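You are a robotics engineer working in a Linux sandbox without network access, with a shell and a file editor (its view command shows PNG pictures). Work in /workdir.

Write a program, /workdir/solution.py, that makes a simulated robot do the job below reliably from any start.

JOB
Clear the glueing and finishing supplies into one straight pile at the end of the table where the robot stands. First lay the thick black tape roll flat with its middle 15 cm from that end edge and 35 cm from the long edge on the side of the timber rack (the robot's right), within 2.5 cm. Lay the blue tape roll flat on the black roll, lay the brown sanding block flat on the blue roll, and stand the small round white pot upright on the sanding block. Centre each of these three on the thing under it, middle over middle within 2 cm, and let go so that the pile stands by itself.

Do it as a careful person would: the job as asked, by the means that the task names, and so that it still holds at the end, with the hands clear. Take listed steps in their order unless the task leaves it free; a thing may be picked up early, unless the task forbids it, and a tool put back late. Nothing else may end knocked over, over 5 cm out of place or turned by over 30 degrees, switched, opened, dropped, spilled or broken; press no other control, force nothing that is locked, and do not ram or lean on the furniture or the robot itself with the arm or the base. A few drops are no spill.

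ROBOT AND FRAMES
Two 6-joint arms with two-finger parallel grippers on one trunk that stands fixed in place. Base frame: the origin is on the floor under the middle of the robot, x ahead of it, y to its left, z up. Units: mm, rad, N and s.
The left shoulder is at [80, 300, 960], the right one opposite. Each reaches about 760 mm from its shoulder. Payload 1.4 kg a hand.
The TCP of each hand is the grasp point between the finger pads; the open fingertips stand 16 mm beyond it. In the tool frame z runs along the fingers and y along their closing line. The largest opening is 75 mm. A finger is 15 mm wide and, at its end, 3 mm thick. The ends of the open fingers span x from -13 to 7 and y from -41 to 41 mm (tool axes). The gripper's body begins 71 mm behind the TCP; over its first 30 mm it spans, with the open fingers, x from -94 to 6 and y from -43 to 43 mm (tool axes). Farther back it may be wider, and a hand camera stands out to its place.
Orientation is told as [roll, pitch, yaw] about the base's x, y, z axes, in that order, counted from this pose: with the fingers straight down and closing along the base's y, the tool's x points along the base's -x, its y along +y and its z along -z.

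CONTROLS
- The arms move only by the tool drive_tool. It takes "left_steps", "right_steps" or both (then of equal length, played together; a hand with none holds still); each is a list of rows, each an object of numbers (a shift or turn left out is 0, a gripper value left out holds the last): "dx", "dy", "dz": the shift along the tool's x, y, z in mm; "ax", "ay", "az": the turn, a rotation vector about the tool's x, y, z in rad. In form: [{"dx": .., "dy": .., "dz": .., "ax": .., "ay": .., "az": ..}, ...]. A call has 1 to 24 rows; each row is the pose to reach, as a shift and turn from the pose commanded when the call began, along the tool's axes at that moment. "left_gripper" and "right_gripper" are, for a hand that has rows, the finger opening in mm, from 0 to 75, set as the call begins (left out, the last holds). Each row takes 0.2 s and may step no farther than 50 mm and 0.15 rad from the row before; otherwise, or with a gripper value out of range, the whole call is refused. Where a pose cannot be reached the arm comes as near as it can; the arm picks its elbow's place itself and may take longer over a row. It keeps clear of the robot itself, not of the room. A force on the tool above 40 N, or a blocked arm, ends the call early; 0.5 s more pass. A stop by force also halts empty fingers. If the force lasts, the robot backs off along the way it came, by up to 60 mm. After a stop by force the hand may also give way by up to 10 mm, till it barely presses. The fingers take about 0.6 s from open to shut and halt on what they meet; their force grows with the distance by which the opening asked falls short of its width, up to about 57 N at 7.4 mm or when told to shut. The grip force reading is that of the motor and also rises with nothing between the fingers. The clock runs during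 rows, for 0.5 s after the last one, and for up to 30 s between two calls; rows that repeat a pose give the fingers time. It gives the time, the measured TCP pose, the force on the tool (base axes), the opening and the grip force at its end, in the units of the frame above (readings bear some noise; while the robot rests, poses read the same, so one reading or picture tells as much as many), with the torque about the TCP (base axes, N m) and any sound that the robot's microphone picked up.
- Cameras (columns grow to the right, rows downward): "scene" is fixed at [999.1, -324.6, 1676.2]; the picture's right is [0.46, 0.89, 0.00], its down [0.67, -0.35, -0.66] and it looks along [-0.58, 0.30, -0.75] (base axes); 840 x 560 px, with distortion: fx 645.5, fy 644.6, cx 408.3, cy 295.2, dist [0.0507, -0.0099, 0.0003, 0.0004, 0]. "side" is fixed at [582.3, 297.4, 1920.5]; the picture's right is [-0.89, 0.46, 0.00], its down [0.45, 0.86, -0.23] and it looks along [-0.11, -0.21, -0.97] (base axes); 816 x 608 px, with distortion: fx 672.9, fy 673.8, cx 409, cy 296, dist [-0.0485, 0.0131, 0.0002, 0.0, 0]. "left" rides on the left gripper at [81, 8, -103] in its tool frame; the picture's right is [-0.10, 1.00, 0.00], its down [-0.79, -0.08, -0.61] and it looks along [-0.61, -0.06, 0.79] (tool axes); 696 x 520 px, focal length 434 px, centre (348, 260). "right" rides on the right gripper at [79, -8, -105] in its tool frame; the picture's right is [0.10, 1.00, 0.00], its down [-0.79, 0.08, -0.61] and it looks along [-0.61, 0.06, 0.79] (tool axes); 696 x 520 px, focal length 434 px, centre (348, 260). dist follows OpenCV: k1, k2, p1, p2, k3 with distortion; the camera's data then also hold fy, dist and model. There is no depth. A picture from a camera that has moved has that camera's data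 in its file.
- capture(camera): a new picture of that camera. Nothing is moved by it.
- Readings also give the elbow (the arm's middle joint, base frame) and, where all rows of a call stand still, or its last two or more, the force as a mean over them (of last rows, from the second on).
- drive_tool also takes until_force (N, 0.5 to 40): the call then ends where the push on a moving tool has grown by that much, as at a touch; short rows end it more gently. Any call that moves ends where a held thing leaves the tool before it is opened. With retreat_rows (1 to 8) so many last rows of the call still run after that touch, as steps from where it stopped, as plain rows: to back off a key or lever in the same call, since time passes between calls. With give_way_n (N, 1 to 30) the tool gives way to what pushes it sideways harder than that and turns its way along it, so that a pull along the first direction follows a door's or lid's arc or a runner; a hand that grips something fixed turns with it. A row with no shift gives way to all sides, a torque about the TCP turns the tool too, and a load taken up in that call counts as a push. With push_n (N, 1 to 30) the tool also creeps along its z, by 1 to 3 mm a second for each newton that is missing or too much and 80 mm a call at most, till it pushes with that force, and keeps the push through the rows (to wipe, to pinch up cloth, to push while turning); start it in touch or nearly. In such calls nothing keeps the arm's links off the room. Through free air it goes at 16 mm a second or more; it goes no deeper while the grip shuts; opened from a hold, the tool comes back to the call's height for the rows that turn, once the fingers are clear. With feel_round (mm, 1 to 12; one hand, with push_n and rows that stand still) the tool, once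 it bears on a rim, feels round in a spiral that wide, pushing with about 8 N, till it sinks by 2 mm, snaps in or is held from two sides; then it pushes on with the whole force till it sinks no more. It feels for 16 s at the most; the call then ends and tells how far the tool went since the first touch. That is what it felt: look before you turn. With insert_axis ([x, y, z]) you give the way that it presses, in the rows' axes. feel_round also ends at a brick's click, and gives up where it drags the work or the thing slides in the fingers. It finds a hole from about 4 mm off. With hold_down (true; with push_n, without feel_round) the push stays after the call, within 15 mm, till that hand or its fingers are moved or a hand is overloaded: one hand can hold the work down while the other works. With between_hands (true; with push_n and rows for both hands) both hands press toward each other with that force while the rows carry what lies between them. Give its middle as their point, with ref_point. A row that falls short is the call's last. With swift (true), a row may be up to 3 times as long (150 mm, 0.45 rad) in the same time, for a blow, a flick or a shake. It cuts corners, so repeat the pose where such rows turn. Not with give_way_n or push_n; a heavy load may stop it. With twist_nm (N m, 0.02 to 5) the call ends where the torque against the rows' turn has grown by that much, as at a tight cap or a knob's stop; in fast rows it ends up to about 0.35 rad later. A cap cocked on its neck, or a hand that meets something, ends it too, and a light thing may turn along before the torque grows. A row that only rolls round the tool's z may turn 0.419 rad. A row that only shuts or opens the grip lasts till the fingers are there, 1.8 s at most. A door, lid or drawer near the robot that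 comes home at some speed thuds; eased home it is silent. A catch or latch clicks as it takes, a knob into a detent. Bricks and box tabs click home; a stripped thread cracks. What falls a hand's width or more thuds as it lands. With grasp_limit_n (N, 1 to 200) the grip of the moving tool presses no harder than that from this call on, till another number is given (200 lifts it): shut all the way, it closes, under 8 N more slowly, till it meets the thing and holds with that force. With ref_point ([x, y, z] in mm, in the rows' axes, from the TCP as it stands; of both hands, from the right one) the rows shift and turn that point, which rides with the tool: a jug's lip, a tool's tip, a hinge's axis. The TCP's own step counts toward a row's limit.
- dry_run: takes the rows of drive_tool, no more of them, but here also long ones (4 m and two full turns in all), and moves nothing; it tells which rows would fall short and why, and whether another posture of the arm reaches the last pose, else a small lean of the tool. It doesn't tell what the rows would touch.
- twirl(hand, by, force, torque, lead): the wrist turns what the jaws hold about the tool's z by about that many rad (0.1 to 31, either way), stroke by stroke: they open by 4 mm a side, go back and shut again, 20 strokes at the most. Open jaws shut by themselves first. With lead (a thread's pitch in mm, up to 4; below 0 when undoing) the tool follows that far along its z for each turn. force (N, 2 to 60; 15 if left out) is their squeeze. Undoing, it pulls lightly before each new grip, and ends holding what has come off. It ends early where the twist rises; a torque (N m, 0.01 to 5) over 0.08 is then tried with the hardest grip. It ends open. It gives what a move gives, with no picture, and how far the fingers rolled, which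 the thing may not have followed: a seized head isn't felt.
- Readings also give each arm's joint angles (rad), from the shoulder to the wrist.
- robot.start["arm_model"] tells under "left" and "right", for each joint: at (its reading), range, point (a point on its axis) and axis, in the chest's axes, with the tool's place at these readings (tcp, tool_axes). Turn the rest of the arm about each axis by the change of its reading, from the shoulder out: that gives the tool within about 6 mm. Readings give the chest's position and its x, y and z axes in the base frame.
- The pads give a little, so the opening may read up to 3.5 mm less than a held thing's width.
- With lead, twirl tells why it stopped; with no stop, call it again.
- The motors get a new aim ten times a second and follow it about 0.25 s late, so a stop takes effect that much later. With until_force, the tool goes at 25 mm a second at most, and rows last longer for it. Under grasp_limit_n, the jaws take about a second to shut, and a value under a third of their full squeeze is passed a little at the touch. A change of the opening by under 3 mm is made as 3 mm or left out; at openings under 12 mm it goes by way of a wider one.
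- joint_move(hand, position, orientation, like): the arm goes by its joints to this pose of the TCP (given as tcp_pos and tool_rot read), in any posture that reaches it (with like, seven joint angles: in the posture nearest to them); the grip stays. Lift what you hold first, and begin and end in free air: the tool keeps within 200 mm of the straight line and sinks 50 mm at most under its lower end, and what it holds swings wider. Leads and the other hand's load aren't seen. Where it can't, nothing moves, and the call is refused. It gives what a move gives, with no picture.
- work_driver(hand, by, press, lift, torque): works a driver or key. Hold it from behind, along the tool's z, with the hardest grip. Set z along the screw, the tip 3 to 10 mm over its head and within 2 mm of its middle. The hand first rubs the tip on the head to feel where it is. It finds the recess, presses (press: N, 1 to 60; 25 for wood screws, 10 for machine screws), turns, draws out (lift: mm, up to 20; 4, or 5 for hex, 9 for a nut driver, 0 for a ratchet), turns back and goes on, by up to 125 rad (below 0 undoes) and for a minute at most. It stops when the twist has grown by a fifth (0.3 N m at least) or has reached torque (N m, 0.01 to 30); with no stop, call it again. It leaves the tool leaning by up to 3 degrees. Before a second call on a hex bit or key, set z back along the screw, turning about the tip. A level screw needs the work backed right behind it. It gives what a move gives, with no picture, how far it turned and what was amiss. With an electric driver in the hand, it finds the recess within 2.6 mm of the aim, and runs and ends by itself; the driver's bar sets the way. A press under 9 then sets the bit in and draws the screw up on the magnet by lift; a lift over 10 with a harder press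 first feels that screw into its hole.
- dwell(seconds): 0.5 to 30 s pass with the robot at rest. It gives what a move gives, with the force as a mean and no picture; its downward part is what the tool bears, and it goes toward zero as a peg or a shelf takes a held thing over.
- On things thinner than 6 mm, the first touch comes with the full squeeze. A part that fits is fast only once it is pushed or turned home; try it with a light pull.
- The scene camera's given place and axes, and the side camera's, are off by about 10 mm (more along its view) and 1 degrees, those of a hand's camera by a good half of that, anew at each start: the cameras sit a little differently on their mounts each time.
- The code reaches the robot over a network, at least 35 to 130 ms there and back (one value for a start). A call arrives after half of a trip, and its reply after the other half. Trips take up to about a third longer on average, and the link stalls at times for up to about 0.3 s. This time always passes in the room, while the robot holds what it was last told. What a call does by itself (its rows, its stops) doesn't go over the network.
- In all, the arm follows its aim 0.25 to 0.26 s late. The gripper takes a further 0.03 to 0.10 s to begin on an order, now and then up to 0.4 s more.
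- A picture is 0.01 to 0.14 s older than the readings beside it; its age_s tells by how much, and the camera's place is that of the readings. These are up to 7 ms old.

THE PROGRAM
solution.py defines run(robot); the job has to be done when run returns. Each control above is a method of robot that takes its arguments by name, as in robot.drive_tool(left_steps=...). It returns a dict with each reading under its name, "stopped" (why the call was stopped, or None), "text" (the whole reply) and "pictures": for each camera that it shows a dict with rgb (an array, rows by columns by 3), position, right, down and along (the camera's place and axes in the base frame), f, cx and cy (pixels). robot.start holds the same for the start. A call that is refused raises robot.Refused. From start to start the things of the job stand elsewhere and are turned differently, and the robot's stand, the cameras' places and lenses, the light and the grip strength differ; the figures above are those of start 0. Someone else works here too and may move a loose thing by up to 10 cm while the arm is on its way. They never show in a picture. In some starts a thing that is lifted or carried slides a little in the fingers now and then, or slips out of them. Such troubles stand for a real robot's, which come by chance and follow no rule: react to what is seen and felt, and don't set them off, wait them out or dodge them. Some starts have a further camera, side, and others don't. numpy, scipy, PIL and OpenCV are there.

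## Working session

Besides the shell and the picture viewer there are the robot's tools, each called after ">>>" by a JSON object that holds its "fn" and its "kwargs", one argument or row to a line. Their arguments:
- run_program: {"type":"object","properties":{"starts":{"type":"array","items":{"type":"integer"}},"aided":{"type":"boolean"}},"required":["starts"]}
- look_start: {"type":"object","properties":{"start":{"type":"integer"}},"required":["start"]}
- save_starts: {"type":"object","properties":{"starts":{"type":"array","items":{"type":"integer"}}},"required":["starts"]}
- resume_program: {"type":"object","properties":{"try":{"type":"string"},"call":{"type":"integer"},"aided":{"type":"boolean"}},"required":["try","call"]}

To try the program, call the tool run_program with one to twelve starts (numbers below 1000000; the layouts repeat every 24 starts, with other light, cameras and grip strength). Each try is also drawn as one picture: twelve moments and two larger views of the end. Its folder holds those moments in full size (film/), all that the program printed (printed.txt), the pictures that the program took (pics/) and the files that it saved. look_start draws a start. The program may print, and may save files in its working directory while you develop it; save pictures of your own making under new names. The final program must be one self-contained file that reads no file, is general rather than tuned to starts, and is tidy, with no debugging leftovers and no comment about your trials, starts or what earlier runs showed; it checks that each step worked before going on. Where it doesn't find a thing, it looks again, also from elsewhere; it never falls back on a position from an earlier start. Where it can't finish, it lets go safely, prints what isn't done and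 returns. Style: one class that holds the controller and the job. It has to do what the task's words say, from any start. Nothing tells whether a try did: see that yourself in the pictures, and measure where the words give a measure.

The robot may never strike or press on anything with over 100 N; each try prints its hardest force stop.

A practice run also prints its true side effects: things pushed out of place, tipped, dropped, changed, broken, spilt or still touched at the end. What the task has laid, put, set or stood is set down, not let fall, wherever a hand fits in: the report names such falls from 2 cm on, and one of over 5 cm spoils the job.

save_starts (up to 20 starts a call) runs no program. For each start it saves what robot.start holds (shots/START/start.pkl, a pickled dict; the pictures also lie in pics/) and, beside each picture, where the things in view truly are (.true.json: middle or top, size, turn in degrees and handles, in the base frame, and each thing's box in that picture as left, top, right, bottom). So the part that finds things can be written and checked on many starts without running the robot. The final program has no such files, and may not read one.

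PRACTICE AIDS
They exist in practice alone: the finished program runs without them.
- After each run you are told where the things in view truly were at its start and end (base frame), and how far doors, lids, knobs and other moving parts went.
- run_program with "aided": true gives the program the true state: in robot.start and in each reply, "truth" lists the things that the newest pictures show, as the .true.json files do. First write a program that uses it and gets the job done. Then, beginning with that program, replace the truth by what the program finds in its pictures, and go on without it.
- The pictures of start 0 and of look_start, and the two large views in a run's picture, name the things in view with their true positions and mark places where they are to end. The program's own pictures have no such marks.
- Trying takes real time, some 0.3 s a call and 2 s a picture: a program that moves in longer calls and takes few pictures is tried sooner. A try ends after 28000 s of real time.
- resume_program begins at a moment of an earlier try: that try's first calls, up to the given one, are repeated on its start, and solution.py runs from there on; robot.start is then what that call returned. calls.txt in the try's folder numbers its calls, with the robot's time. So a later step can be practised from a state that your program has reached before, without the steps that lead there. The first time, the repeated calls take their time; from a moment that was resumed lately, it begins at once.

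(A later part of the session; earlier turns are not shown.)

```bash
cd /workdir/dev && cat p4_job.py
```

```text
# ---------------------------------------------------------------- the job

class PileJob:
    """Looks at the table, moves the first thing that is not in its place, and repeats until the pile stands."""

    def __init__(self, robot):
        self.robot, self.readings = robot, dict(robot.start)
        self.things, self.table, self.drill, self.wood = {}, None, None, {}
        self.fixed = {name: camera_pose(picture) for name, picture in robot.start["pictures"].items()
                      if name not in HANDS}
        chest = np.array(robot.start["chest position"])
        self.hands = {name: Record(name=name, arm=arm_dimensions(robot.start["arm_model"][name], chest), mount=None,
                                   lean=np.eye(3), shift=np.zeros(3), at_rest=None, at_work=None,
                                   travelled=0.0, load=None)
                      for name in HANDS}

    # ------------------------------------------------------------ arms

    def pose(self, hand):
        """Where the tool truly is: its reading, corrected by what its camera saw last."""
        read = Rotation.from_euler("xyz", self.readings[hand.name + "_tool_rot"]).as_matrix() @ TOOL_DOWN
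        return pose_of(self.readings[hand.name + "_tcp_pos"] + hand.shift, hand.lean @ read)

    def gap(self, hand):
        return self.readings[hand.name + "_finger_gap"]

    def is_at(self, hand, pose, distance):
        now = self.pose(hand)
        return length(pose.position - now.position) + 150 * angle_between(pose.axes, now.axes) < distance

    def drive(self, hand, rows, gap=None, **options):
        """Sends rows of shifts and turns; tells whether they ran to their end."""
        options[hand.name + "_steps"] = [dict(zip(("dx", "dy", "dz", "ax", "ay", "az"), map(float, row)))
                                         for row in rows]
        if gap is not None:
            options[hand.name + "_gripper"] = float(gap)
        self.readings.update(self.robot.drive_tool(**options))
        hand.travelled += length(rows[-1, :3]) + 200 * length(rows[-1, 3:])
        return not self.readings["stopped"]

    def follow(self, hand, way, speed, **options):
        """Moves the tool through one or more poses, easing in and out, as far as one call goes."""
        now = self.pose(hand)
        rows = np.c_[(way.position.reshape(-1, 3) - now.position) @ hand.lean.T @ now.axes,
                     turn_vector(now.axes.T @ way.axes.reshape(-1, 3, 3))]
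        rows = np.vstack([np.zeros(6), rows])
        steps = np.diff(rows, axis=0)
        spin = min(speed / 200, 0.42)
        time = np.r_[0, np.cumsum(np.maximum(length(steps[:, :3]) / speed, length(steps[:, 3:]) / spin))]
        total = min(time[-1], 4.2)
        share = np.linspace(0, 1, int(total / 0.2) + 3)[1:]
        marks = total * (share - 0.07 * np.sin(2 * np.pi * share))
        return self.drive(hand, np.transpose([np.interp(marks, time, column) for column in rows.T]), **options)

    def set_fingers(self, hand, gap):
        self.drive(hand, np.zeros((6, 6)), gap)

    def rise(self, hand, height):
        """Draws the tool up and back along the way in, first straight up to take out the joints' friction."""
        now = self.pose(hand)
        goal = raised(now, height)
        self.follow(hand, pose_of(np.array([now.position, goal.position]) + SLACK * UP, [now.axes, goal.axes]), 40)
        for _ in range(2):
            short = goal.position[2] - self.pose(hand).position[2]
            if short > 6:
                self.follow(hand, raised(self.pose(hand), short + 3), 40)

    def head_for(self, hand, goal, gap=None):
        """One call's worth of the way round everything to a pose; tells whether nothing stopped it."""
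        points, load = hand_points(max(self.gap(hand), gap or 0)), hand.load
        if load:
            points = np.vstack([points, load.position + filled(vertices(load.name, 16)) @ load.axes.T])
        way = route(hand, self.pose(hand), goal, points, self.obstacles(*self.loads()), self.table)
        return self.follow(hand, way, 45 if load else 130, gap=gap)

    def travel(self, hand, goal, gap=None):
        """Takes an empty hand to a pose; tells whether it got there."""
        for _ in range(4):
            if self.is_at(hand, goal, 20) or not self.head_for(hand, goal, gap):
                break
        return self.is_at(hand, goal, 40)

    def rest_pose(self, hand, outlook=0.0):
        """Drawn back and high, with the camera on the table; `outlook` turns it further towards the middle."""
        inward = -np.sign(hand.arm.base[1]) * (12 * DEG + outlook)
        return pose_of(hand.arm.base * [1, 1, 0] + 270 * level(inward / 2) + (TABLE_TOP + 190) * UP,
                       tool_axes(inward, 24 * DEG))

    def draw_back(self, outlook=0.0):
        for hand in self.hands.values():
            hand.lean, hand.shift = hand.at_rest or (hand.lean, hand.shift)
            if not any(self.travel(hand, self.rest_pose(hand, outlook), 75) for _ in range(2)):
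                raise RuntimeError(f"the {hand.name} arm is blocked")

    # ------------------------------------------------------------ seeing

    def calibrate(self, hand, picture):
        """Finds where the hand's camera truly sits, from the fingers in its picture; returns its given place."""
        tool, camera = self.pose(hand), camera_pose(picture)
        given = pose_of((camera.position - tool.position) @ tool.axes, tool.axes.T @ camera.axes)
        view = view_of(picture, given)
        if calibrate_on_fingers(view, self.gap(hand)):
            hand.mount = pose_of(view.position, view.axes)
        return given

    def capture(self, camera):
        picture = self.robot.capture(camera=camera)["pictures"][camera]
        own = self.hands.get(camera)
        view = view_of(picture, carried_by(self.pose(own), own.mount) if own else self.fixed[camera])
        view.camera, view.hand = camera, own
        for hand in self.hands.values():
            tool, gap = self.pose(hand), self.gap(hand)
            _, centres, radii = posture(hand.arm, tool.position[None], tool.axes[None])
            parts = [tool.position + part @ tool.axes.T for part in finger_parts(gap) + [palm_part(gap)]]
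            mask_out(view, parts, centres[0], radii * (hand is not own))
        if self.wood.get(camera) is None:
            self.wood[camera] = table_tone(view)
        if self.wood[camera] is None:
            raise RuntimeError(f"the {camera} camera does not show the table")
        view.wood = self.wood[camera]
        view.like = likeness(view)
        return view

    def loads(self):
        return {hand.load.name: hand for hand in self.hands.values() if hand.load}

    def obstacles(self, *besides):
        return [thing for name, thing in self.things.items() if name not in besides] + [self.drill] * bool(self.drill)

    def is_covered(self, name):
        return any(rests_on(other, self.things[name]) for other in self.things.values()
                   if other.name not in self.loads())

    def loose_camera(self, view):
        """A camera as an unknown; a hand's camera takes the load along."""
        if not view.hand:
            return loose([view], 14, DEG, view.position)
        load = [self.things[name] for name, hand in self.loads().items() if hand is view.hand]
        return loose([view] + load, 6 * view.doubt, 2 * DEG * view.doubt, self.pose(view.hand).position)

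    def align(self, view):
        """Corrects a hand's pose until the resting things lie on their edges in its picture."""
        hand, resting = view.hand, [thing for thing in self.things.values() if thing.name not in self.loads()]
        best, most = view, -1
        for doubt in (min(0.4 + hand.travelled / 200, 1.2), 1.2, 2.5):
            self.adopt(view)
            trial = Record(**{**vars(view), "doubt": doubt})
            fit(trial, resting, self.loose_camera(trial), self.obstacles(), 20 + 40 * doubt)
            agreement = self.agreement([trial], resting)
            if agreement > most + 0.15:
                best, most = trial, agreement
            if most > 0.6:
                break
        vars(view).update(vars(best))
        self.adopt(view)
        hand.travelled = 0

    def follow_load(self, view):
        """Finds out from a hand's picture whether its load has slid or turned in the fingers."""
        hand, tool = view.hand, self.pose(view.hand)
        others = self.obstacles(hand.load.name)
        best = match(view, self.things[hand.load.name], 3, others)
        best.merit += 0.06
        for drop, angle in SLIDES:
            if best.merit > 0.85:
                break
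            slid = pose_of(tool.position - drop * UP, tool.axes @ turn([0, angle * DEG, 0]))
            result = track(view, carried_by(slid, hand.load), 6, 4 * DEG, others)
            load = seen_from(tool, result.thing)
            creep = length(load.position @ load.axes - hand.load.position @ hand.load.axes)
            result.merit -= 0.004 * (creep + angle_between(load.axes, hand.load.axes) / DEG)
            best = max(best, result, key=lambda pairs: pairs.merit)
        if best.good:
            hand.load, self.things[hand.load.name] = seen_from(tool, best.thing), Record(**vars(best.thing))

    def sighting_near(self, view, name):
        """The match of a thing about where it was last seen, or None."""
        known, others = self.things[name], self.obstacles(name)
        result = match(view, known, 3, others)
        if result.support < 0.8 and result.seen > 0.15:
            result = track(view, known, 8, 3 * DEG, others)
            if not (result.good or name in self.loads() or self.is_covered(name)):
                return locate(view, name, grid(known.position, 36, 6, (-10, 0, 10)), 3 * DEG, others)
        return result if result.good else None

    def sightings(self, views, name):
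        """A thing's matches in the pictures. If it should show but is found nowhere, it is forgotten."""
        if name not in self.things:
            return self.sightings_within(views, name, np.zeros(3), np.inf)
        known = self.things[name]
        found = [self.sighting_near(view, name) for view in views if not (view.hand and name in self.loads())]
        found = [result for result in found if result]
        if found or name in self.loads() or self.is_covered(name):
            return found
        shows = max(match(view, known, 3, self.obstacles()).seen for view in views) > 0.33
        found = self.sightings_within(views, name, known.position, 140)
        if shows and not found:
            del self.things[name]
        return found

    def sightings_within(self, views, name, centre, radius):
        """Searches the table and the tops of the others for a thing, and keeps the matches that agree best."""
        others, best, most = self.obstacles(name), [], 0.4
        places = grid((630, 0, TABLE_TOP), (250, 520), 8)
        if self.table:
            places = np.vstack([places[distance_to(self.table, places) < 1]] + [
                grid(top_of(other), 48, 8) for other in self.obstacles(name, *self.loads()) if other.name != DRILL])
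        places = places[length((places - centre)[:, :2]) < radius]
        found = [locate(view, name, places, 3 * DEG if view.hand or self.table else DEG, others) for view in views]
        for leader in filter(None, found):
            agree = [bool(result) and length(result.thing.position - leader.thing.position) < 60 for result in found]
            merit = sum(result.merit if agrees else -0.5 * match(view, leader.thing, 3, others).seen
                        for view, result, agrees in zip(views, found, agree)) - 0.1 * bool(leader.view.hand)
            if merit > most:
                best, most = [result for result, agrees in zip(found, agree) if agrees], merit
                self.things[name] = Record(**vars(leader.thing))
        return best

    def settle(self, thing):
        """Takes a thing to lie flat on the table or on the thing under it."""
        heights = [TABLE_TOP] + [top_of(other)[2] for other in self.obstacles(thing.name, *self.loads())
                                 if other.name != DRILL and self.table and gap_between(thing, other) < 0]
        height = min(heights, key=lambda z: abs(z - thing.position[2]))
        thing.position, thing.axes = np.array([*middle(thing)[:2], height]), turn(heading_of(thing.axes) * UP)

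    def agreement(self, views, things):
        """The share of the things' visible outlines that lies on edges."""
        matches = [match(view, thing, 3, self.obstacles()) for view in views for thing in things]
        return np.average([pairs.support for pairs in matches] + [1], weights=[pairs.seen for pairs in matches] + [0.2])

    def observe(self, cameras):
        """Takes pictures and fits the hands and the things to all of them."""
        views = [self.capture(camera) for camera in cameras]
        for view in views:
            if view.hand and view.hand.load:
                self.adopt(view)
                self.follow_load(view)
            if view.hand:
                self.align(view)
        before = {name: middle(thing) for name, thing in self.things.items()}
        found = {name: self.sightings(views, name) for name in ORDER[::-1]}
        seen = [self.things[name] for name in ORDER if found[name]]
        matches = [pinned(result, thing) for thing in seen for result in found[thing.name]]
        resting = [thing for thing in seen if thing.name not in self.loads()]
        unknowns = [self.loose_camera(view) for view in views if view.hand or not self.table]
        for thing in resting:
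            self.settle(thing)
            moved = max(length(middle(result.thing) - before.get(thing.name, np.inf)) for result in found[thing.name])
            unknowns.append(sliding(thing, min(2 + moved, 30) if self.table else 30))
        if seen:
            self.bundle(views, matches, seen, unknowns)
        for thing in resting if self.table else ():
            flat, agreement = Record(**vars(thing)), self.agreement(views, [thing])
            if agreement < 0.6 and not self.is_covered(thing.name):
                self.bundle(views, matches, [thing], [loose([thing], 25, 15 * DEG, middle(thing))])
                if self.agreement(views, [thing]) < agreement + 0.2:
                    vars(thing).update(vars(flat))
        return views

    def bundle(self, views, matches, things, unknowns):
        """Fits the unknowns together, first to the given matches and then to new ones of the things."""
        for tolerance in (60, 15, 4):
            adjust(matches, unknowns, tolerance, 2)
        for span in (6, 3):
            matches = [match(view, thing, span, self.obstacles()) for view in views for thing in things]
            adjust([pairs for pairs in matches if len(pairs.points) >= 10], unknowns, 0.7 * span, 2)
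        for view in views:
            self.adopt(view)

    def adopt(self, view):
        """Keeps a fitted camera pose: a fixed one as it is, a hand's as a correction to its readings."""
< truncated lines 274-337 >
...f.loads():
                return ORDER[count:]
            off = self.things[name].position - self.place_of(name).position
            if length(off[:2]) > tolerance or abs(off[2]) > 5 or tilt_of(self.things[name]) > 5 * DEG:
                return ORDER[count:]
        return ()

    def cheapest(self, hand, thing, holds, headings, cost, keep):
        """The move with the cheapest hold and heading; with `keep`, those near the hand's pose are preferred."""
        poses, now = tool_poses(holds, thing, headings), self.pose(hand)
        change = length(poses.position - now.position + 40 * UP) / 120 + angle_between(poses.axes, now.axes) / 0.7
        cost = cost + holds.cost[:, None]
        hold, heading = np.unravel_index((cost + bool(keep) * change).argmin(), cost.shape)
        return Record(name=thing.name, hand=hand, cost=cost[hold, heading], heading=headings[heading],
                      hold=chosen(holds, [hold]), grip=holds.grip)

    def plan_carry(self, thing, target, obstacles, keep=None):
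        """The cheapest way to lift a thing to a target, with either hand or with the hand `keep`."""
        holds, moves = holds_for(thing.name), []
        headings = wrap(heading_of(thing.axes) + np.array([0, np.pi])) if thing.name == BLOCK else HEADINGS
        for hand in [keep] if keep else self.hands.values():
            cost = effort(hand, tool_poses(holds, thing, headings), holds.grip, thing, obstacles)
            cost += effort(hand, tool_poses(holds, target, HEADINGS), holds.grip, target, obstacles).min(1)[:, None]
            moves.append(self.cheapest(hand, thing, holds, headings, cost, keep))
        return Record(**vars(min(moves, key=lambda move: move.cost)), target=target)

    def plan_drag(self, thing, target, obstacles, keep=None):
        """The cheapest way to draw a roll nearer, counting the carry to its target that is to follow."""
        hooks, best = hooks_for(thing.name), Record(cost=np.inf)
        poses = tool_poses(hooks, thing, HEADINGS)
        around = [other for other in obstacles if other.name != thing.name]
        for hand in [keep] if keep else self.hands.values():
            cost = 2 + effort(hand, poses, HOOK, thing, obstacles)
            for pull in (20, 40, 60, 80):
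                ways = -pull * level(HEADINGS)
                room = np.min([distance_to(other, thing.position + ways + 12 * UP) for other in around], 0)
                cost = cost + np.exp((SHAPES[thing.name].radius + 6 - room) / 4)
                cost = cost + strain(hand, pose_of(poses.position + ways, poses.axes), hand_points(0), around) / 4
                move = self.cheapest(hand, thing, hooks, HEADINGS, cost, keep)
                move.pull = -pull * level(move.heading)
                if move.cost < min(best.cost, TOO_HARD):
                    after = body(thing.name, thing.position + move.pull)
                    move.cost += min(self.plan_carry(after, target, lasting(obstacles, thing)).cost, 6 - pull / 40)
                    best = min(best, move, key=lambda option: option.cost)
        return Record(**vars(best), target=target)

    def plan(self, thing, target, obstacles):
        """The first move in bringing a thing to a target: a carry, or a drag for a roll that lies out of reach."""
        move = self.plan_carry(thing, target, obstacles)
        if (SHAPES[thing.name].core and move.cost > 2 * EASY
                and self.plan_carry(thing, target, lasting(obstacles, thing)).cost > 2 * EASY):
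            move = min(move, self.plan_drag(thing, target, obstacles), key=lambda option: option.cost)
        return move

    def free_spots(self, name):
        """Places on the table where a thing is clear of the edges, of the others and of the pile's place."""
        spots = grid((160, 350, 0), (90, 400), 45)
        spots = self.table.position + spots[spots[:, :2].min(1) >= 70] @ self.table.axes.T
        taken = self.obstacles(name) + [self.place_of(BLACK)]
        room = np.min([distance_to(other, spots + 12 * UP) for other in taken], 0)
        return [body(name, spot) for spot in spots[room > SHAPES[name].radius + 22]]

    def shift_aside(self, name, then, bound=np.inf):
        """The best move of a thing to a free spot, counting the move of `then` to its place that is to follow."""
        best, thing = Record(cost=bound, hand=None), self.things[name]
        for spot in self.free_spots(name):
            move = self.plan_carry(thing, spot, self.obstacles())
            move.cost += 1 + length(spot.position - thing.position) / 400
            if then and move.cost < best.cost:
                spot.axes = turn(bearing_of(spot.position - move.hand.arm.base) * UP)
                move.cost += self.plan(spot if then == name else self.things[then], self.place_of(then),
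                                       self.obstacles(name) + [spot]).cost
            if move.cost < best.cost:
                best = move
        return best

    def next_move(self, name):
        """The move that brings a thing to its place, or one that prepares for it."""
        thing, target = self.things[name], self.place_of(name)
        later = [self.things[other] for other in ORDER[ORDER.index(name) + 1:]]
        in_the_way = [other for other in later if rests_on(other, thing)
                      or gap_between(other, target) < 8 and top_of(other)[2] > target.position[2] + 2]
        if in_the_way:
            in_the_way += [other for other in later if any(rests_on(other, below) for below in in_the_way)]
            return self.shift_aside(max(in_the_way, key=lambda other: other.position[2]).name, None)
        best = self.plan(thing, target, self.obstacles())
        for other in [thing] + later:
            if best.cost > EASY and (other is thing or
                                     self.plan(thing, target, self.obstacles(other.name)).cost + 1.5 < best.cost):
                move = self.shift_aside(other.name, name, best.cost)
                best = move if move.hand else best
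        return best

    # ------------------------------------------------------------ handling

    def grip_pose(self, move, height=0.0):
        """The tool's pose for a move's hold on the thing as last seen, or a height above it on the way in.

        The block leaves the fingers little play, so they come straight down on it, which they do more exactly.
        """
        thing, is_block = self.things[move.name], move.name == BLOCK
        heading = move.heading + is_block * wrap(heading_of(thing.axes) - move.heading, np.pi)
        pose = chosen(tool_poses(move.hold, thing, np.array([heading])), (0, 0))
        return raised(pose, height, 0 if is_block else SLANT)

    def hover(self, move):
        """Brings the hand over a thing and plans anew by what it sees there; returns the move or None."""
        hand, name, height = move.hand, move.name, move.grip.depth + HOVER
        planner = self.plan_drag if move.grip is HOOK else self.plan_carry
        for _ in range(4):
            expected, cost = self.things[name].position.copy(), move.cost
            if not (self.travel(hand, self.grip_pose(move, height), move.grip.opening) and self.sees(hand, name)):
                break
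            hand.at_work = hand.lean, hand.shift
            move = planner(self.things[name], move.target, self.obstacles(), hand)
            if move.cost > TOO_HARD or move.cost > cost + EASY and length(self.things[name].position - expected) > 15:
                break
            if self.is_at(hand, self.grip_pose(move, height), 35):
                return move
        return None

    def reach_in(self, move):
        """Lowers the fingers to their hold in two steps, each checked by sight; tells if they are there."""
        hand, name, grip = move.hand, move.name, move.grip
        for height, tolerance, touch in ((grip.depth + 10, 14, {}), (0, 6, {"until_force": 18})):
            for attempt in range(4):
                aim = self.grip_pose(move, height)
                self.follow(hand, aim, 40, gap=grip.opening, **touch)
                if not self.sees(hand, name) or length(self.grip_pose(move, height).position - aim.position) > 15:
                    return False
                off = self.grip_pose(move, height).position - self.pose(hand).position
                if abs(off @ aim.axes[:, 1]) < grip.play + attempt / 2 and length(off) < tolerance + 2 * attempt:
                    break
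            else:
                return False
        return True

    def drag(self, move):
        """Draws the hooked roll along the table."""
        aim, thing = self.grip_pose(move), self.things[move.name]
        self.follow(move.hand, pose_of(aim.position + move.pull - 3 * UP, aim.axes), 25, until_force=20)
        thing.position = thing.position + (self.pose(move.hand).position - aim.position) * [1, 1, 0]

    def pick(self, move):
        """Shuts the fingers on the thing between them and lifts it a little; tells if it is in the hand."""
        hand = move.hand
        self.set_fingers(hand, 0)
        hand.load = seen_from(self.pose(hand), self.things[move.name])
        if self.still_holds(hand):
            self.rise(hand, HOVER)
        return bool(hand.load)

    def put_pose(self, hand, target):
        """The cheapest tool pose that holds the load about level on a target, and its cost."""
        load, now = hand.load, self.pose(hand)
        tilts = np.array([0, -2, 2, -4, 4, -8, 8, -13, 13]) * DEG
        axes = turn(-tilts[:, None] * [0, 1, 0]) @ turn(-heading_of(load.axes.T) * UP) @ load.axes.T
        lifts = SHAPES[load.name].radius * abs(np.sin(tilts))[:, None] * UP
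        poses = tool_poses(pose_of(lifts - axes @ load.position, axes), target, HEADINGS)
        cost = effort(hand, poses, SHAPES[load.name], target, self.obstacles()) + (tilts[:, None] / (4 * DEG)) ** 2
        change = angle_between(poses.axes, now.axes) / (15 * DEG) * (length(poses.position - now.position).min() < 60)
        best = np.unravel_index((cost + change).argmin(), cost.shape)
        return chosen(poses, best), cost[best]

    def put(self, hand, target, below=()):
        """Carries the load to a target, or onto the things `below`, and sets it down; tells if it stands there."""
        name, pushes = hand.load.name, 0
        for attempt in range(24):
            if not self.still_holds(hand) or not self.sees(hand, name, *below):
                break
            if below:
                if self.undone(1.4 * IN_PLACE)[0] != name:
                    break
                target = self.place_of(name)
            aim, cost = self.put_pose(hand, target)
            off = length((self.things[name].position - target.position)[:2])
            off = max(off, (tilt_of(self.things[name]) - tilt_of(carried_by(aim, hand.load))) / DEG)
            room, allowed = lowest(self.things[name]) - target.position[2], min(3 + attempt / 3, 7)
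            if off < allowed + 3.5 and room < 0.5 + 2.5 * pushes:
                return True
            if cost > TOO_HARD:
                break
            if off < allowed + 2 * bool(pushes) and room < 15:
                self.follow(hand, pose_of(aim.position - 4 * UP, aim.axes), 20, until_force=12)
                pushes += 1
                continue
            pushes = 0
            if room < 4 and off < 30:
                self.rise(hand, 10)
            elif self.is_at(hand, raised(aim, HOVER), 35):
                self.follow(hand, pose_of(aim.position + 8 * UP, aim.axes), 35)
            else:
                self.head_for(hand, raised(aim, HOVER))
        return False

    def put_aside(self, hand):
        """Sets the load down on the nearest free spot that suits."""
        here = self.things[hand.load.name].position
        spots = self.free_spots(hand.load.name)
        spots.sort(key=lambda spot: self.put_pose(hand, spot)[1] + length(spot.position - here) / 150)
        for spot in spots[:2]:
            if not hand.load or self.put(hand, spot):
                return
        if hand.load:
            now = self.pose(hand)
            self.follow(hand, pose_of(now.position - (now.position[2] - TABLE_TOP) * UP, now.axes), 35, until_force=12)

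    def let_go(self, hand, grip):
        """Frees the fingers and draws them out of the thing."""
        self.set_fingers(hand, grip.opening)
        if hand.load:
            thing, hand.load = self.things[hand.load.name], None
            self.settle(thing)
        self.rise(hand, grip.depth + HOVER)

    def carry_out(self, move):
        """Tries one move, and leaves the hand empty and clear. The next survey tells what came of it."""
        hand, name = move.hand, move.name
        to_place = name in self.undone()[:1] and length(move.target.position - self.place_of(name).position) < 1
        below = ORDER[:ORDER.index(name)] if to_place else ()
        move = self.hover(move)
        if not move:
            return
        if self.reach_in(move):
            if move.grip is HOOK:
                self.drag(move)
            elif self.pick(move) and not self.put(hand, move.target, below) and hand.load:
                self.put_aside(hand)
        self.let_go(hand, move.grip)

    # ------------------------------------------------------------ the whole

    def prepare(self):
        """Lifts the hands over the table and finds where their cameras sit."""
        for hand in self.hands.values():
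            given = self.calibrate(hand, self.robot.start["pictures"][hand.name])
            now, rest = self.pose(hand), self.rest_pose(hand)
            above = [min(now.position[0], rest.position[0]), now.position[1], TABLE_TOP + 110]
            self.follow(hand, pose_of([above, rest.position], [now.axes, rest.axes]), 130, gap=75)
            if not hand.mount:
                self.calibrate(hand, self.robot.capture(camera=hand.name)["pictures"][hand.name])
            hand.mount = hand.mount or given

    def build(self):
        self.prepare()
        for _ in range(MOST_MOVES):
            self.survey()
            if not self.undone():
                return
            move = self.next_move(self.undone()[0])
            if move.cost > TOO_HARD:
                raise RuntimeError(f"no safe way to move the {self.undone()[0]}")
            self.carry_out(move)
        self.survey()

    def give_up(self):
        """Sets down whatever is held and draws the hands back."""
        for name, hand in self.loads().items():
            self.put_aside(hand)
            self.let_go(hand, SHAPES[name])
        self.draw_back()

    def work(self):
        for stage in (self.build, self.give_up):
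            try:
                stage()
                break
            except Exception as trouble:
                print(f"Cannot go on: {trouble}.")
        left = self.undone()
        print("Not done: placing the " + ", the ".join(left) + "." if left else "The pile stands.")


def run(robot):
    PileJob(robot).work()
```

```bash
cd /workdir/dev && sed -n 270,340p p4_job.py
```

```text
            self.adopt(view)

    def adopt(self, view):
        """Keeps a fitted camera pose: a fixed one as it is, a hand's as a correction to its readings."""
        hand = view.hand
        if not hand:
            self.fixed[view.camera] = pose_of(view.position, view.axes)
            return
        before, axes = self.pose(hand), view.axes @ hand.mount.axes.T
        hand.lean = squared(axes @ before.axes.T @ hand.lean)
        hand.shift = hand.shift + view.position - axes @ hand.mount.position - before.position
        if hand.load:
            vars(self.things[hand.load.name]).update(vars(carried_by(self.pose(hand), hand.load)))

    def sees(self, hand, *names):
        """Looks, again if the hand's picture fits badly; tells whether the named things are still known."""
        for _ in range(2):
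            if self.agreement(self.observe([hand.name, *self.fixed])[:1], self.things.values()) > 0.45:
                break
        return all(name in self.things for name in names)

    def still_holds(self, hand):
        """Tells by the fingers' gap whether the load is still there."""
        low, high = SHAPES[hand.load.name].held
        if not low <= self.gap(hand) <= high:
            print(f"The {hand.load.name} slipped out of the fingers.")
            del self.things[hand.load.name]
            hand.load = None
        return bool(hand.load)

    def survey(self):
        """Draws both hands back and finds everything, looking again from elsewhere for what is missing."""
        for outlook in (0, -20 * DEG, 22 * DEG):
            self.draw_back(outlook)
            if not self.things:
                self.observe(self.fixed)
            views = self.observe([*self.fixed, *HANDS])
            if self.things and not self.table:
                self.find_table(views)
            self.drill = locate_drill(views) or self.drill
            missing = [name for name in ORDER if name not in self.things] + ["table's corner"] * (not self.table)
            if self.drill and not missing:
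                return
        if missing:
            raise RuntimeError("not found: " + ", ".join(missing))

    def find_table(self, views):
        """Finds the table's corner, and with it fixes the cameras' places."""
        table = locate_table(views, self.things.values())
        if table:
            things = [*self.things.values(), table]
            self.bundle(views, [], things, [*map(self.loose_camera, views), *(sliding(thing, 30) for thing in things)])
            self.table = table
            for hand in self.hands.values():
                hand.at_rest = hand.lean, hand.shift

    # ------------------------------------------------------------ deciding

    def place_of(self, name):
        """Where a thing belongs, as things stand."""
        if name == BLACK:
            return body(name, self.table.position + self.table.axes @ (FROM_END_EDGE, FROM_LONG_EDGE, 0))
        return body(name, top_of(self.things[ORDER[ORDER.index(name) - 1]]))

    def undone(self, tolerance=IN_PLACE):
        """The things from the first one on that is not in its place."""
        for count, name in enumerate(ORDER):
            if not self.table or name not in self.things or name in self.loads():
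                return ORDER[count:]
            off = self.things[name].position - self.place_of(name).position
            if length(off[:2]) > tolerance or abs(off[2]) > 5 or tilt_of(self.things[name]) > 5 * DEG:
```

```bash
cd /workdir/dev && cat p2_vision.py
```

```text
# ---------------------------------------------------------------- pictures

def ramp(values, none, full):
    return np.clip((values - none) / (full - none), 0, 1)


def camera_pose(picture):
    return pose_of(picture["position"], squared(np.transpose([picture["right"], picture["down"], picture["along"]])))


def view_of(picture, pose):
    """A picture with its camera; the columns of the pose's axes are right, down and along."""
    rgb = cv2.GaussianBlur(picture["rgb"].astype(np.float32), (0, 0), 0.7)
    return Record(position=pose.position.copy(), axes=pose.axes.copy(), rgb=rgb,
                  free=np.ones(rgb.shape[:2], np.float32), centre=np.array([picture["cx"], picture["cy"]]),
                  focal=np.array([picture["f"], picture.get("fy", picture["f"])]),
                  dist=np.array(picture.get("dist", np.zeros(5)), float))


def project(view, points):
    """Pixels of points, and their depths. What lies behind the camera lands far outside the picture."""
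    local = (points - view.position) @ view.axes
    depth = local[..., 2]
    flat = local[..., :2] / np.maximum(depth, 1)[..., None]
    if view.dist.any():
        k1, k2, p1, p2, k3 = view.dist
        x, y = np.clip(flat[..., 0], -1, 1), np.clip(flat[..., 1], -1, 1)
        r2 = x * x + y * y
        flat = flat * (1 + r2 * (k1 + r2 * (k2 + r2 * k3)))[..., None] + np.stack(
            [2 * p1 * x * y + p2 * (r2 + 2 * x * x), p1 * (r2 + 2 * y * y) + 2 * p2 * x * y], -1)
    return np.clip(flat * view.focal + view.centre, -2e4, 2e4), depth


def sample(image, pixels):
    """Values of an image at pixels; 0 outside it."""
    flat = pixels.reshape(-1, 2).astype(np.float32)
    grid = np.pad(flat, ((0, 512 - len(flat) % 512), (0, 0))).reshape(-1, 512, 2)
    values = cv2.remap(image, grid, None, cv2.INTER_LINEAR).reshape(-1, *image.shape[2:])
    return values[:len(flat)].reshape(pixels.shape[:-1] + image.shape[2:])


def mask_out(view, parts, centres, radii):
    """Marks the robot's own convex parts and balls as hiding the picture."""
    for part in parts:
        pixels, depth = project(view, part)
        if depth.min() > 10:
            cv2.fillConvexPoly(view.free, cv2.convexHull(pixels.astype(np.int32)), 0)
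    for pixel, depth, radius in zip(*project(view, centres), radii):
        if depth > 2 * radius:
            cv2.circle(view.free, tuple(pixel.astype(int).tolist()), int(radius * view.focal[0] / depth), 0, -1)
    view.free = cv2.erode(view.free, np.ones((5, 5), np.uint8), borderValue=0)


def tones(rgb):
    """Brightness, blue against yellow, and red against green, all as logarithms."""
    log = np.log(rgb + 6)
    return np.stack([log.mean(-1), log[..., 2] - log[..., :2].mean(-1), log[..., 0] - log[..., 1]], -1)


def table_tone(view):
    """The colour of the table ahead of the robot, or None if too little of it shows."""
    points = np.stack(np.meshgrid(np.arange(480, 860, 10.0), np.arange(-240, 420, 10.0), TABLE_TOP), -1)
    pixels = project(view, points.reshape(-1, 3))[0]
    seen = tones(sample(view.rgb, pixels[sample(view.free, pixels) > 0.99]))
    if len(seen) < 100:
        return None
    return np.median(seen[seen[:, 0] >= np.percentile(seen[:, 0], 30)], 0)


def likeness(view):
    """For each thing a map, from 0 to 1, of how much a pixel has its colour, judged against the table's."""
    light, blue, red = np.moveaxis(tones(view.rgb) - view.wood, -1, 0)
    is_blue = ramp(blue, 0.33, 0.48) * ramp(red, -0.08, -0.14)
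    is_green = ramp(red, -0.12, -0.18) * ramp(blue, 0.12, 0.04)
    dark = np.maximum(ramp(light, -0.85, -1.15), ramp(light, -0.35, -0.55) * ramp(blue, 0.06, 0.12))
    pale, hue = blue - 1.5 * red, blue + 1.3 * red
    return {BLUE: is_blue, DRILL: is_green,
            BLACK: dark * ramp(red, -0.16, -0.11) * ramp(red, 0.14, 0.09) * ramp(blue, -0.14, -0.06),
            BLOCK: ramp(red, 0.08, 0.13) * ramp(red, 0.46, 0.36) * ramp(hue, -0.17, -0.08) * ramp(hue, 0.18, 0.1),
            POT: ramp(pale - 0.12 * light, 0.07, 0.15) * ramp(pale, 0.38, 0.33) * ramp(light, -1.05, -0.7)
            * ramp(red, -0.16, -0.11),
            TABLE: ramp(red, -0.06, -0.03) * ramp(red, 0.11, 0.07) * ramp(blue, 0.14, 0.08)
            * ramp(blue, -0.24, -0.15) * ramp(light, -1.0, -0.6)}


def hidden(view, points, thing, others):
    """Which points of a thing lie behind one of the others."""
    things = [other for other in others if other.name != thing.name]
    way = view.position - points
    steps = np.minimum(np.arange(3, 330, 9.0), length(way)[:, None])
    rays = points[:, None] + steps[..., None] * (way / length(way)[:, None])[:, None]
    return np.any([np.zeros(len(points), bool)] + [(distance_to(t, rays) < 0.5).any(1) for t in things], 0)


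def normals_of(view, points, tangents, outward):
    """Unit normals in the picture to a curve, on the side that `outward` points to."""
    pixels = project(view, points)[0]
    along = project(view, points + 0.1 * tangents)[0] - pixels
    normals = along[:, ::-1] * [-1, 1] / np.maximum(length(along), 1e-9)[:, None]
    return normals * np.sign((normals * (project(view, points + 0.1 * outward)[0] - pixels)).sum(1))[:, None]


def outline(view, thing):
    """Points on the edges that a thing shows (in its own frame) and the picture's normals that lead out of it.

    Also tells which of them lie on the pot's near rim, where only the brightness changes.
    """
    def placed(points):
        return thing.position + points @ thing.axes.T

    if thing.name == TABLE:
        steps = np.arange(10, 800, 10.0)[:, None]
        along = np.repeat(np.eye(3)[:2], len(steps), 0)
        points = along * np.tile(steps, (2, 1))
        normals = normals_of(view, placed(points), along @ thing.axes.T, -along[:, [1, 0, 2]] @ thing.axes.T)
        return points, normals, np.zeros(len(points), bool)
    shape, corners = SHAPES[thing.name], vertices(thing.name, 72)
    pixels, depth = project(view, placed(corners))
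    if depth.min() < 15:
        return np.zeros((0, 3)), np.zeros((0, 2)), np.zeros(0, bool)
    hull = cv2.convexHull(pixels.astype(np.float32), returnPoints=False)[:, 0]
    sides = pixels[np.roll(hull, -1)] - pixels[hull]
    ends = np.cumsum(length(sides))
    marks = (np.arange(80) + 0.5) * ends[-1] / 80
    side = np.searchsorted(ends, marks)
    left = ((ends[side] - marks) / length(sides)[side])[:, None]
    points = left * corners[hull[side]] + (1 - left) * corners[np.roll(hull, -1)[side]]
    normals = sides[side, ::-1] * [1, -1] / length(sides)[side, None]
    normals *= np.sign(((pixels[hull[side]] - pixels.mean(0)) * normals).sum(1))[:, None]
    eye = (view.position - thing.position) @ thing.axes - shape.height * UP
    inner = np.zeros((0, 3))
    if shape.core and eye[2] > 0.08 * length(eye):
        inner = circle(shape.core, shape.height, 36)
    if thing.name == POT and eye[2] > 0.2 * length(eye):
        inner = circle(POT_INNER_RIM, shape.height, 72)
        inner = inner[inner[:, :2] @ eye[:2] > 0.3 * POT_INNER_RIM * length(eye[:2])]
        distinct = points[:, 2] > 0.7 * shape.height
        points, normals = points[distinct], normals[distinct]
    inward = -inner * [1, 1, 0] @ thing.axes.T / 40
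    normals = np.vstack([normals, normals_of(view, placed(inner), np.cross(thing.axes[:, 2], inward), inward)])
    return np.vstack([points, inner]), normals, (np.arange(len(normals)) >= len(points)) & (thing.name == POT)


def scan(view, like, pixels, normals, span, rim):
    """Along each normal: offsets, the contrast there, and how well the colour `like` ends there (on a rim: darkens)."""
    offsets = np.arange(-span - 2.5, span + 2.6, 0.5)
    lines = pixels[:, None] + normals[:, None] * offsets[:, None]
    rgb, inside, free = sample(view.rgb, lines), sample(like, lines), sample(view.free, lines)
    brightness = uniform_filter1d(rgb.mean(2), 21, axis=1)[:, 5:-5, None]
    change = (rgb[:, 6:-4] - rgb[:, 4:-6]) / (brightness + 15)
    grey, rim = change.mean(-1), np.reshape(rim, (-1, 1))
    contrast = np.where(rim, (-grey).clip(0), np.hypot(grey, 2.5 * length(change - grey[..., None])))
    score = contrast * np.where(rim, inside[:, 10:], inside[:, :-10] * (1 - 0.85 * inside[:, 10:]))
    return offsets[5:-5], contrast, score * free[:, :-10] * free[:, 10:]


def find_edges(view, like, pixels, normals, span, rim=False):
    """The best edge along each normal, and whether there is one."""
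    offsets, contrast, score = scan(view, like, pixels, normals, span, rim)
    rows = np.arange(len(pixels))
    best = (score * (1 - 0.3 * abs(offsets) / span)).argmax(1)
    around = np.clip(best[:, None] + np.arange(-3, 4), 0, len(offsets) - 1)
    weights = contrast[rows[:, None], around]
    weights = np.maximum(weights - 0.6 * weights.max(1)[:, None], 0) + 1e-9
    offset = (weights * offsets[around]).sum(1) / weights.sum(1)
    return pixels + normals * offset[:, None], score[rows, best] > FAINTEST_EDGE


def match(view, thing, span, others=()):
    """Pairs the visible points of a thing's outline with edges in the picture."""
    points, normals, rim = outline(view, thing)
    placed = thing.position + points @ thing.axes.T
    pixels = project(view, placed)[0]
    visible = np.all([sample(view.free, pixels + side * normals) > 0.99 for side in (-3, 3)], 0)
    visible[visible] = ~hidden(view, placed[visible], thing, others)
    edges, found = find_edges(view, view.like[thing.name], pixels[visible], normals[visible], span, rim[visible])
    near = max(1.5, 0.8 * view.focal[0] / length(thing.position - view.position))
    close = found & (length(edges - pixels[visible]) < near)
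    seen, support = visible.sum() / max(len(visible), 1), close.sum() / max(visible.sum(), 1)
    return Record(view=view, thing=thing, points=points[visible][found], normals=normals[visible][found],
                  edges=edges[found], seen=seen, support=support, merit=support * min(1, 0.5 + seen),
                  good=support > 0.55 and seen > 0.18)


def pinned(pairs, thing):
    """A match of a thing's copy, made over to the thing itself."""
    spin = heading_of(thing.axes.T @ pairs.thing.axes)
    spin = np.pi * np.round(spin / np.pi) if thing.name == BLOCK else spin
    return Record(**{**vars(pairs), "thing": thing, "points": pairs.points @ turn(spin * UP).T})


def loose(items, shift, swing, pivot):
    """Lets a fit move cameras or things as one, by about `shift` along and `swing` about the axes through `pivot`."""
    return Record(items=items, slack=np.r_[np.broadcast_to(shift, 3), np.broadcast_to(swing, 3)].clip(1e-6),
                  pivot=np.array(pivot, float), moved=np.zeros(6))


def sliding(thing, shift):
    """Lets a fit move a thing on its level."""
    return loose([thing], (shift, shift, 0), (0, 0, 10 * DEG * (thing.name in (BLOCK, TABLE))), thing.position)


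def budge(unknown, step):
    """Moves an unknown by a step that is given in units of its slack."""
    step = step * unknown.slack
    for item in unknown.items:
        item.position = unknown.pivot + step[:3] + turn(step[3:]) @ (item.position - unknown.pivot)
        item.axes = turn(step[3:]) @ item.axes
    unknown.pivot += step[:3]
    unknown.moved += step / unknown.slack


def leverage(view, thing, points, normals, unknowns):
    """For points of a thing: their pixels, how far the unknowns' slack moves them along the normals, and the noise."""
    placed = thing.position + points @ thing.axes.T
    pixels, depth = project(view, placed)
    slope = np.stack([((project(view, placed + 0.01 * step)[0] - pixels) * normals).sum(1) / 0.01
                      for step in np.eye(3)], 1)
    slopes = [sum((item is thing) - (item is view) for item in unknown.items) * unknown.slack
              * np.hstack([slope, np.cross(placed - unknown.pivot, slope)]) for unknown in unknowns]
    return pixels, np.hstack(slopes), np.hypot(1.2, view.focal[0] / depth)


def adjust(matches, unknowns, tolerance, rounds=4):
    """Moves the unknown cameras and things so that the outlines lie on their edges (robust least squares)."""
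    for _ in range(rounds):
        system = INERTIA * np.eye(6 * len(unknowns))
        pull = -INERTIA * np.concatenate([unknown.moved for unknown in unknowns])
        for pairs in matches:
            pixels, slopes, noise = leverage(pairs.view, pairs.thing, pairs.points, pairs.normals, unknowns)
            error = ((pairs.edges - pixels) * pairs.normals).sum(1)
            weights = 1 / (noise * (1 + (error / tolerance) ** 2)) ** 2
            system += slopes.T @ (weights[:, None] * slopes)
            pull += slopes.T @ (weights * error)
        for unknown, step in zip(unknowns, np.linalg.solve(system, pull).reshape(-1, 6)):
            budge(unknown, step)


def search(view, things, unknown, others, span, spread):
    """Moves a camera or thing to where most of the outlines find edges, trying many starts at once."""
    slopes, options = [np.zeros((0, 6))], [np.zeros((0, 3))]
    for thing in things:
        points, normals, rim = outline(view, thing)
        pixels, slope, noise = leverage(view, thing, points, normals, [unknown])
        offsets, _, score = scan(view, view.like[thing.name], pixels, normals, span, rim)
        score[(score < maximum_filter1d(score, 13, axis=1)) | (score < 2 * FAINTEST_EDGE)] = 0
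        best = np.argsort(-score, 1)[:, :3]
        useful = score.any(1) & ~hidden(view, thing.position + points @ thing.axes.T, thing, others)
        options.append((np.where(np.take_along_axis(score, best, 1), offsets[best], 1e4) / noise[:, None])[useful])
        slopes.append((slope / noise[:, None])[useful])
    slopes, options = np.vstack(slopes), np.vstack(options)
    squares = (slopes[:, :, None] * slopes[:, None]).reshape(-1, 36)
    steps = np.random.default_rng(0).normal(size=(100, 6)) * np.linspace(0, spread, 100)[:, None]
    for tolerance in (6, 4, 3, 2, 1.5, 1, 1):
        errors = options - (steps @ slopes.T)[..., None]
        error = np.take_along_axis(errors, abs(errors).argmin(2)[..., None], 2)[..., 0]
        weights = 1 / (1 + (error / tolerance) ** 2) ** 2
        pull = (weights * error) @ slopes - INERTIA * (steps + unknown.moved)
        steps += np.linalg.solve((weights @ squares).reshape(-1, 6, 6) + INERTIA * np.eye(6), pull[..., None])[..., 0]
    budge(unknown, steps[(weights.sum(1) - length(steps + unknown.moved) ** 2).argmax()])


def fit(view, things, unknown, others, reach):
    """Fits a camera, or one thing, to a picture in which the outlines may be `reach` pixels off."""
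    search(view, things, unknown, others, reach, 1.6)
    search(view, things, unknown, others, max(reach / 3, 6), 0.5)
    for span in (5, 3):
        adjust([match(view, thing, span, others) for thing in things], [unknown], 0.7 * span, 2)


def colour_scores(view, name, places, headings):
    """How well a thing's colour fills its shape, and stops there, if it stood at each of the places."""
    shape = SHAPES[name]
    outward = circle(1, 0, 16)
    rim = shape.radius * outward
    if name == BLOCK:
        rim = np.array([(x, y, 0) for x in (-1, -0.5, 0, 0.5, 1) for y in (-1, -0.4, 0.4, 1)
                        if (abs(x) == 1) != (abs(y) == 1)])
        outward, rim = np.trunc(rim), rim * [*shape.half, 0]
    axes = Rotation.from_rotvec(headings[:, None] * UP).as_matrix().transpose(0, 2, 1)
    rim, outward = places[:, None] + rim @ axes, outward @ axes
    facing = ((view.position - rim) * outward).sum(-1, keepdims=True) > 0
    top = rim - 8 * outward + shape.height * UP
    wall = np.where(facing, rim - 5 * outward + 0.4 * shape.height * UP, top)
    centre = 0.7 * places[:, None] + 0.3 * rim + shape.height * UP
    halo = rim + 11 * outward + ~facing * shape.height * UP
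    inside, outside = ([top, wall], [halo, centre[:, ::2]]) if shape.core else ([top, wall, centre], [halo])
    means = []
    for group, doubt in ((inside, 0.0), (outside, 0.3)):
        pixels = project(view, np.concatenate(group, 1))[0]
        free, like = sample(view.free, pixels), sample(view.like[name], pixels)
        spare = 0.15 * free.shape[1]
        means.append(((free * like).sum(1) + spare * doubt) / (free.sum(1) + spare))
    return means[0] - means[1]


def track(view, thing, shift, swing, others):
    """Fits a copy of a thing that is expected within about `shift` of its pose, and returns its match."""
    thing = Record(**vars(thing))
    unknown = loose([thing], shift, (swing, swing, 0.2 * (thing.name == BLOCK)), middle(thing))
    fit(view, [thing], unknown, others, min(2 * shift * view.focal[0] / length(middle(thing) - view.position), 70))
    return match(view, thing, 3, others)


def locate(view, name, places, swing, others):
    """The best fit of a thing among candidate places in one picture, or None if it is not there."""
    headings = np.arange(0, 180, 15) * DEG if name == BLOCK else np.zeros(1)
    pixels = project(view, places + SHAPES[name].height / 2 * UP)[0]
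    places = places[(abs(pixels - view.centre) < view.centre + 80).all(1)]
    if not len(places):
        return None
    scores = np.array([colour_scores(view, name, places, np.full(len(places), h)) for h in headings])
    heading, score = headings[scores.argmax(0)], scores.max(0)
    results = []
    for _ in range(3):
        best = score.argmax()
        result = score[best] > 0.3 and track(view, body(name, places[best], heading[best]), 10, swing, others)
        if result and result.good and result.seen > 0.25:
            result.merit += 0.5 * score[best]
            results.append(result)
            if result.merit > 1.1:
                break
        score[length((places - places[best])[:, :2]) < 45] = 0
    return max(results, key=lambda result: result.merit, default=None)


def grid(centre, half, step, heights=(0,)):
    """Candidate places round a centre."""
    xs, ys = (np.arange(-(h // step), h // step + 1) * step for h in np.broadcast_to(half, 2))
    return np.array(centre, float) + np.stack(np.meshgrid(xs, ys, np.array(heights, float)), -1).reshape(-1, 3)


def wood_ends(view, image, points, normal):
    """How surely the wood ends at each of the points. The floor beyond it may be only a little duller."""
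    free, wood, glow = np.moveaxis([sample(image, project(view, points + side * normal)[0])
                                    for side in (6, 14, -6, -14)], -1, 0)
    inside, outside = glow[:2].min(0), glow[2:].max(0)
    duller = np.minimum(ramp(inside - outside, 0, 0.12), ramp(outside, -0.05, -0.15))
    return free.prod(0) * (wood[:2].min(0) * np.maximum(1 - wood[2:].max(0), duller) - 0.1)


def locate_table(views, things):
    """The table as a frame at its near right corner, sought outside the things; None unless both edges are clear."""
    images = [np.dstack([view.free, view.like[TABLE], (tones(view.rgb) - view.wood) @ np.float32([1, -1, 2])])
              for view in views]
    steps, across = np.arange(0, 700, 8.0), np.arange(20, 440, 4.0)
    places, options = np.array([thing.position for thing in things]), []
    for heading in np.arange(-8, 8.1, 1) * DEG:
        axes = turn(heading * UP)
        corner, total, clear = axes @ [*(places @ axes).min(0)[:2], TABLE_TOP], 0, True
        for normal, along in ((axes[:, 0], axes[:, 1]), (axes[:, 1], axes[:, 0])):
            points = corner - across[:, None, None] * normal + steps[:, None] * along
            score = sum(wood_ends(view, image, points, normal).sum(1) for view, image in zip(views, images))
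            best = across[score.argmax()]
            corner, total = corner - best * normal, total + score.max()
            clear &= score.max() > 2 * max(score[abs(across - best) > 16].max(), 6)
        options.append((total, body(TABLE, corner, heading) if clear else None))
    return max(options, key=lambda option: option[0])[1]


def drill_surface():
    """Points on the drill, the normals there, and which of the points are green."""
    sections = [(-79, 12), (-70, 26), (-48, 27), (-22, 27), (12, 27), (36, 27), (56, 22), (97, 14), (113, 5)]
    ring = circle(1, 0, 8)[:, ::-1]
    surface = [((x, 0, 198) + radius * way, way, -60 < x < 45) for x, radius in sections for way in ring]
    for x in (-51, 0, 51):
        for side in (-1, 1):
            surface += [((x, 32 * side, z), (0, side, 0), False) for z in (4, 18, 38)]
            surface += [((0.8 * x, 25 * side, 56), UP, True), ((-24, 10 * side, 95 + x / 3), (0, side, 0), True)]
    return [np.array(column) for column in zip(*surface)]


def locate_drill(views):
    """The pose at which the drill best fills its outlines and shows its colours, or None."""
    points, normals, is_green = drill_surface()
    maps = [np.dstack([view.free, cv2.morphologyEx(np.maximum(view.like[DRILL], view.like[BLACK]), cv2.MORPH_CLOSE,
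                                                   np.ones((7, 7))), view.like[DRILL]]) for view in views]

    def best_of(places, headings, margin):
        spins = turn(headings[:, None] * UP).transpose(0, 2, 1)
        placed = places[:, None, None] + points @ spins
        total, count = 0, 0.2 * len(points)
        for view, image in zip(views, maps):
            free, solid, green = np.moveaxis(sample(image, project(view, placed)[0]), -1, 0)
            eye = view.position - placed
            facing = free * ramp((eye * (normals @ spins)).sum(-1) / length(eye), 0, 0.4)
            total = total + (free * (solid - 0.8) + facing * (np.where(is_green, green, solid - green) - 0.6)).sum(-1)
            count = count + free.sum(-1)
        score = total / count
        place, heading = np.nonzero(score >= score.max() - margin)
        return score.max(), body(DRILL, places[place].mean(0), np.angle(np.exp(1j * headings[heading]).sum()))

    places = grid((620, 60, TABLE_TOP), (260, 560), 8)
    green = sum(sample(view.like[DRILL], project(view, places + height * UP)[0])
                for view in views for height in (50, 183, 198, 213))
    places, fits = places[np.argsort(-green)[:400]], []
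    for sector in np.arange(0, 360, 10).reshape(4, -1) * DEG:
        rough = best_of(places, sector, 0)[1]
        fits.append(best_of(grid(rough.position, 15, 3), heading_of(rough.axes) + np.arange(-12, 13, 2) * DEG, 0.02))
    score, drill = max(fits, key=lambda scored: scored[0])
    return drill if score > 0.15 else None


def calibrate_on_fingers(view, gap):
    """Corrects the pose of a hand's camera, given in the tool's frame, until the fingers' outline fits."""
    corners = np.array([(7, 21.3, -50), (7, 6.35, -14), (7, 1.75, 12.3), (7, -0.9, 12.3), (-8.4, 0, 14.3),
                        (-42, 0, -35)]) + [0, gap / 2, 0]
    points, tangents = [], []
    for side in (1, -1):
        line = corners * [1, side, 1]
        for a, b, count in zip(line, line[1:], (12, 8, 3, 5, 12)):
            points.append(a + (b - a) * np.linspace(0.15, 0.85, count)[:, None])
            tangents.append(np.tile(side * (b - a) / length(b - a), (count, 1)))
    points, tangents = np.vstack(points), np.vstack(tangents)
    light = tones(view.rgb)[..., 0]
    dark = ramp(light - np.percentile(light, 75), -0.25, -0.6)
    tool, camera = pose_of(np.zeros(3), np.eye(3)), loose([view], 10, DEG, view.position)
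    for span in (60, 40, 25, 15, 8, 5, 3, 3):
        pixels = project(view, points)[0]
        along = project(view, points + 0.1 * tangents)[0] - pixels
        normals = along[:, ::-1] * [-1, 1] / length(along)[:, None]
        edges, found = find_edges(view, dark, pixels, normals, span)
        adjust([Record(view=view, thing=tool, points=points[found], normals=normals[found], edges=edges[found])],
               [camera], 0.7 * span)
    return np.mean(found & (length(edges - pixels) < 1.5)) > 0.7
```

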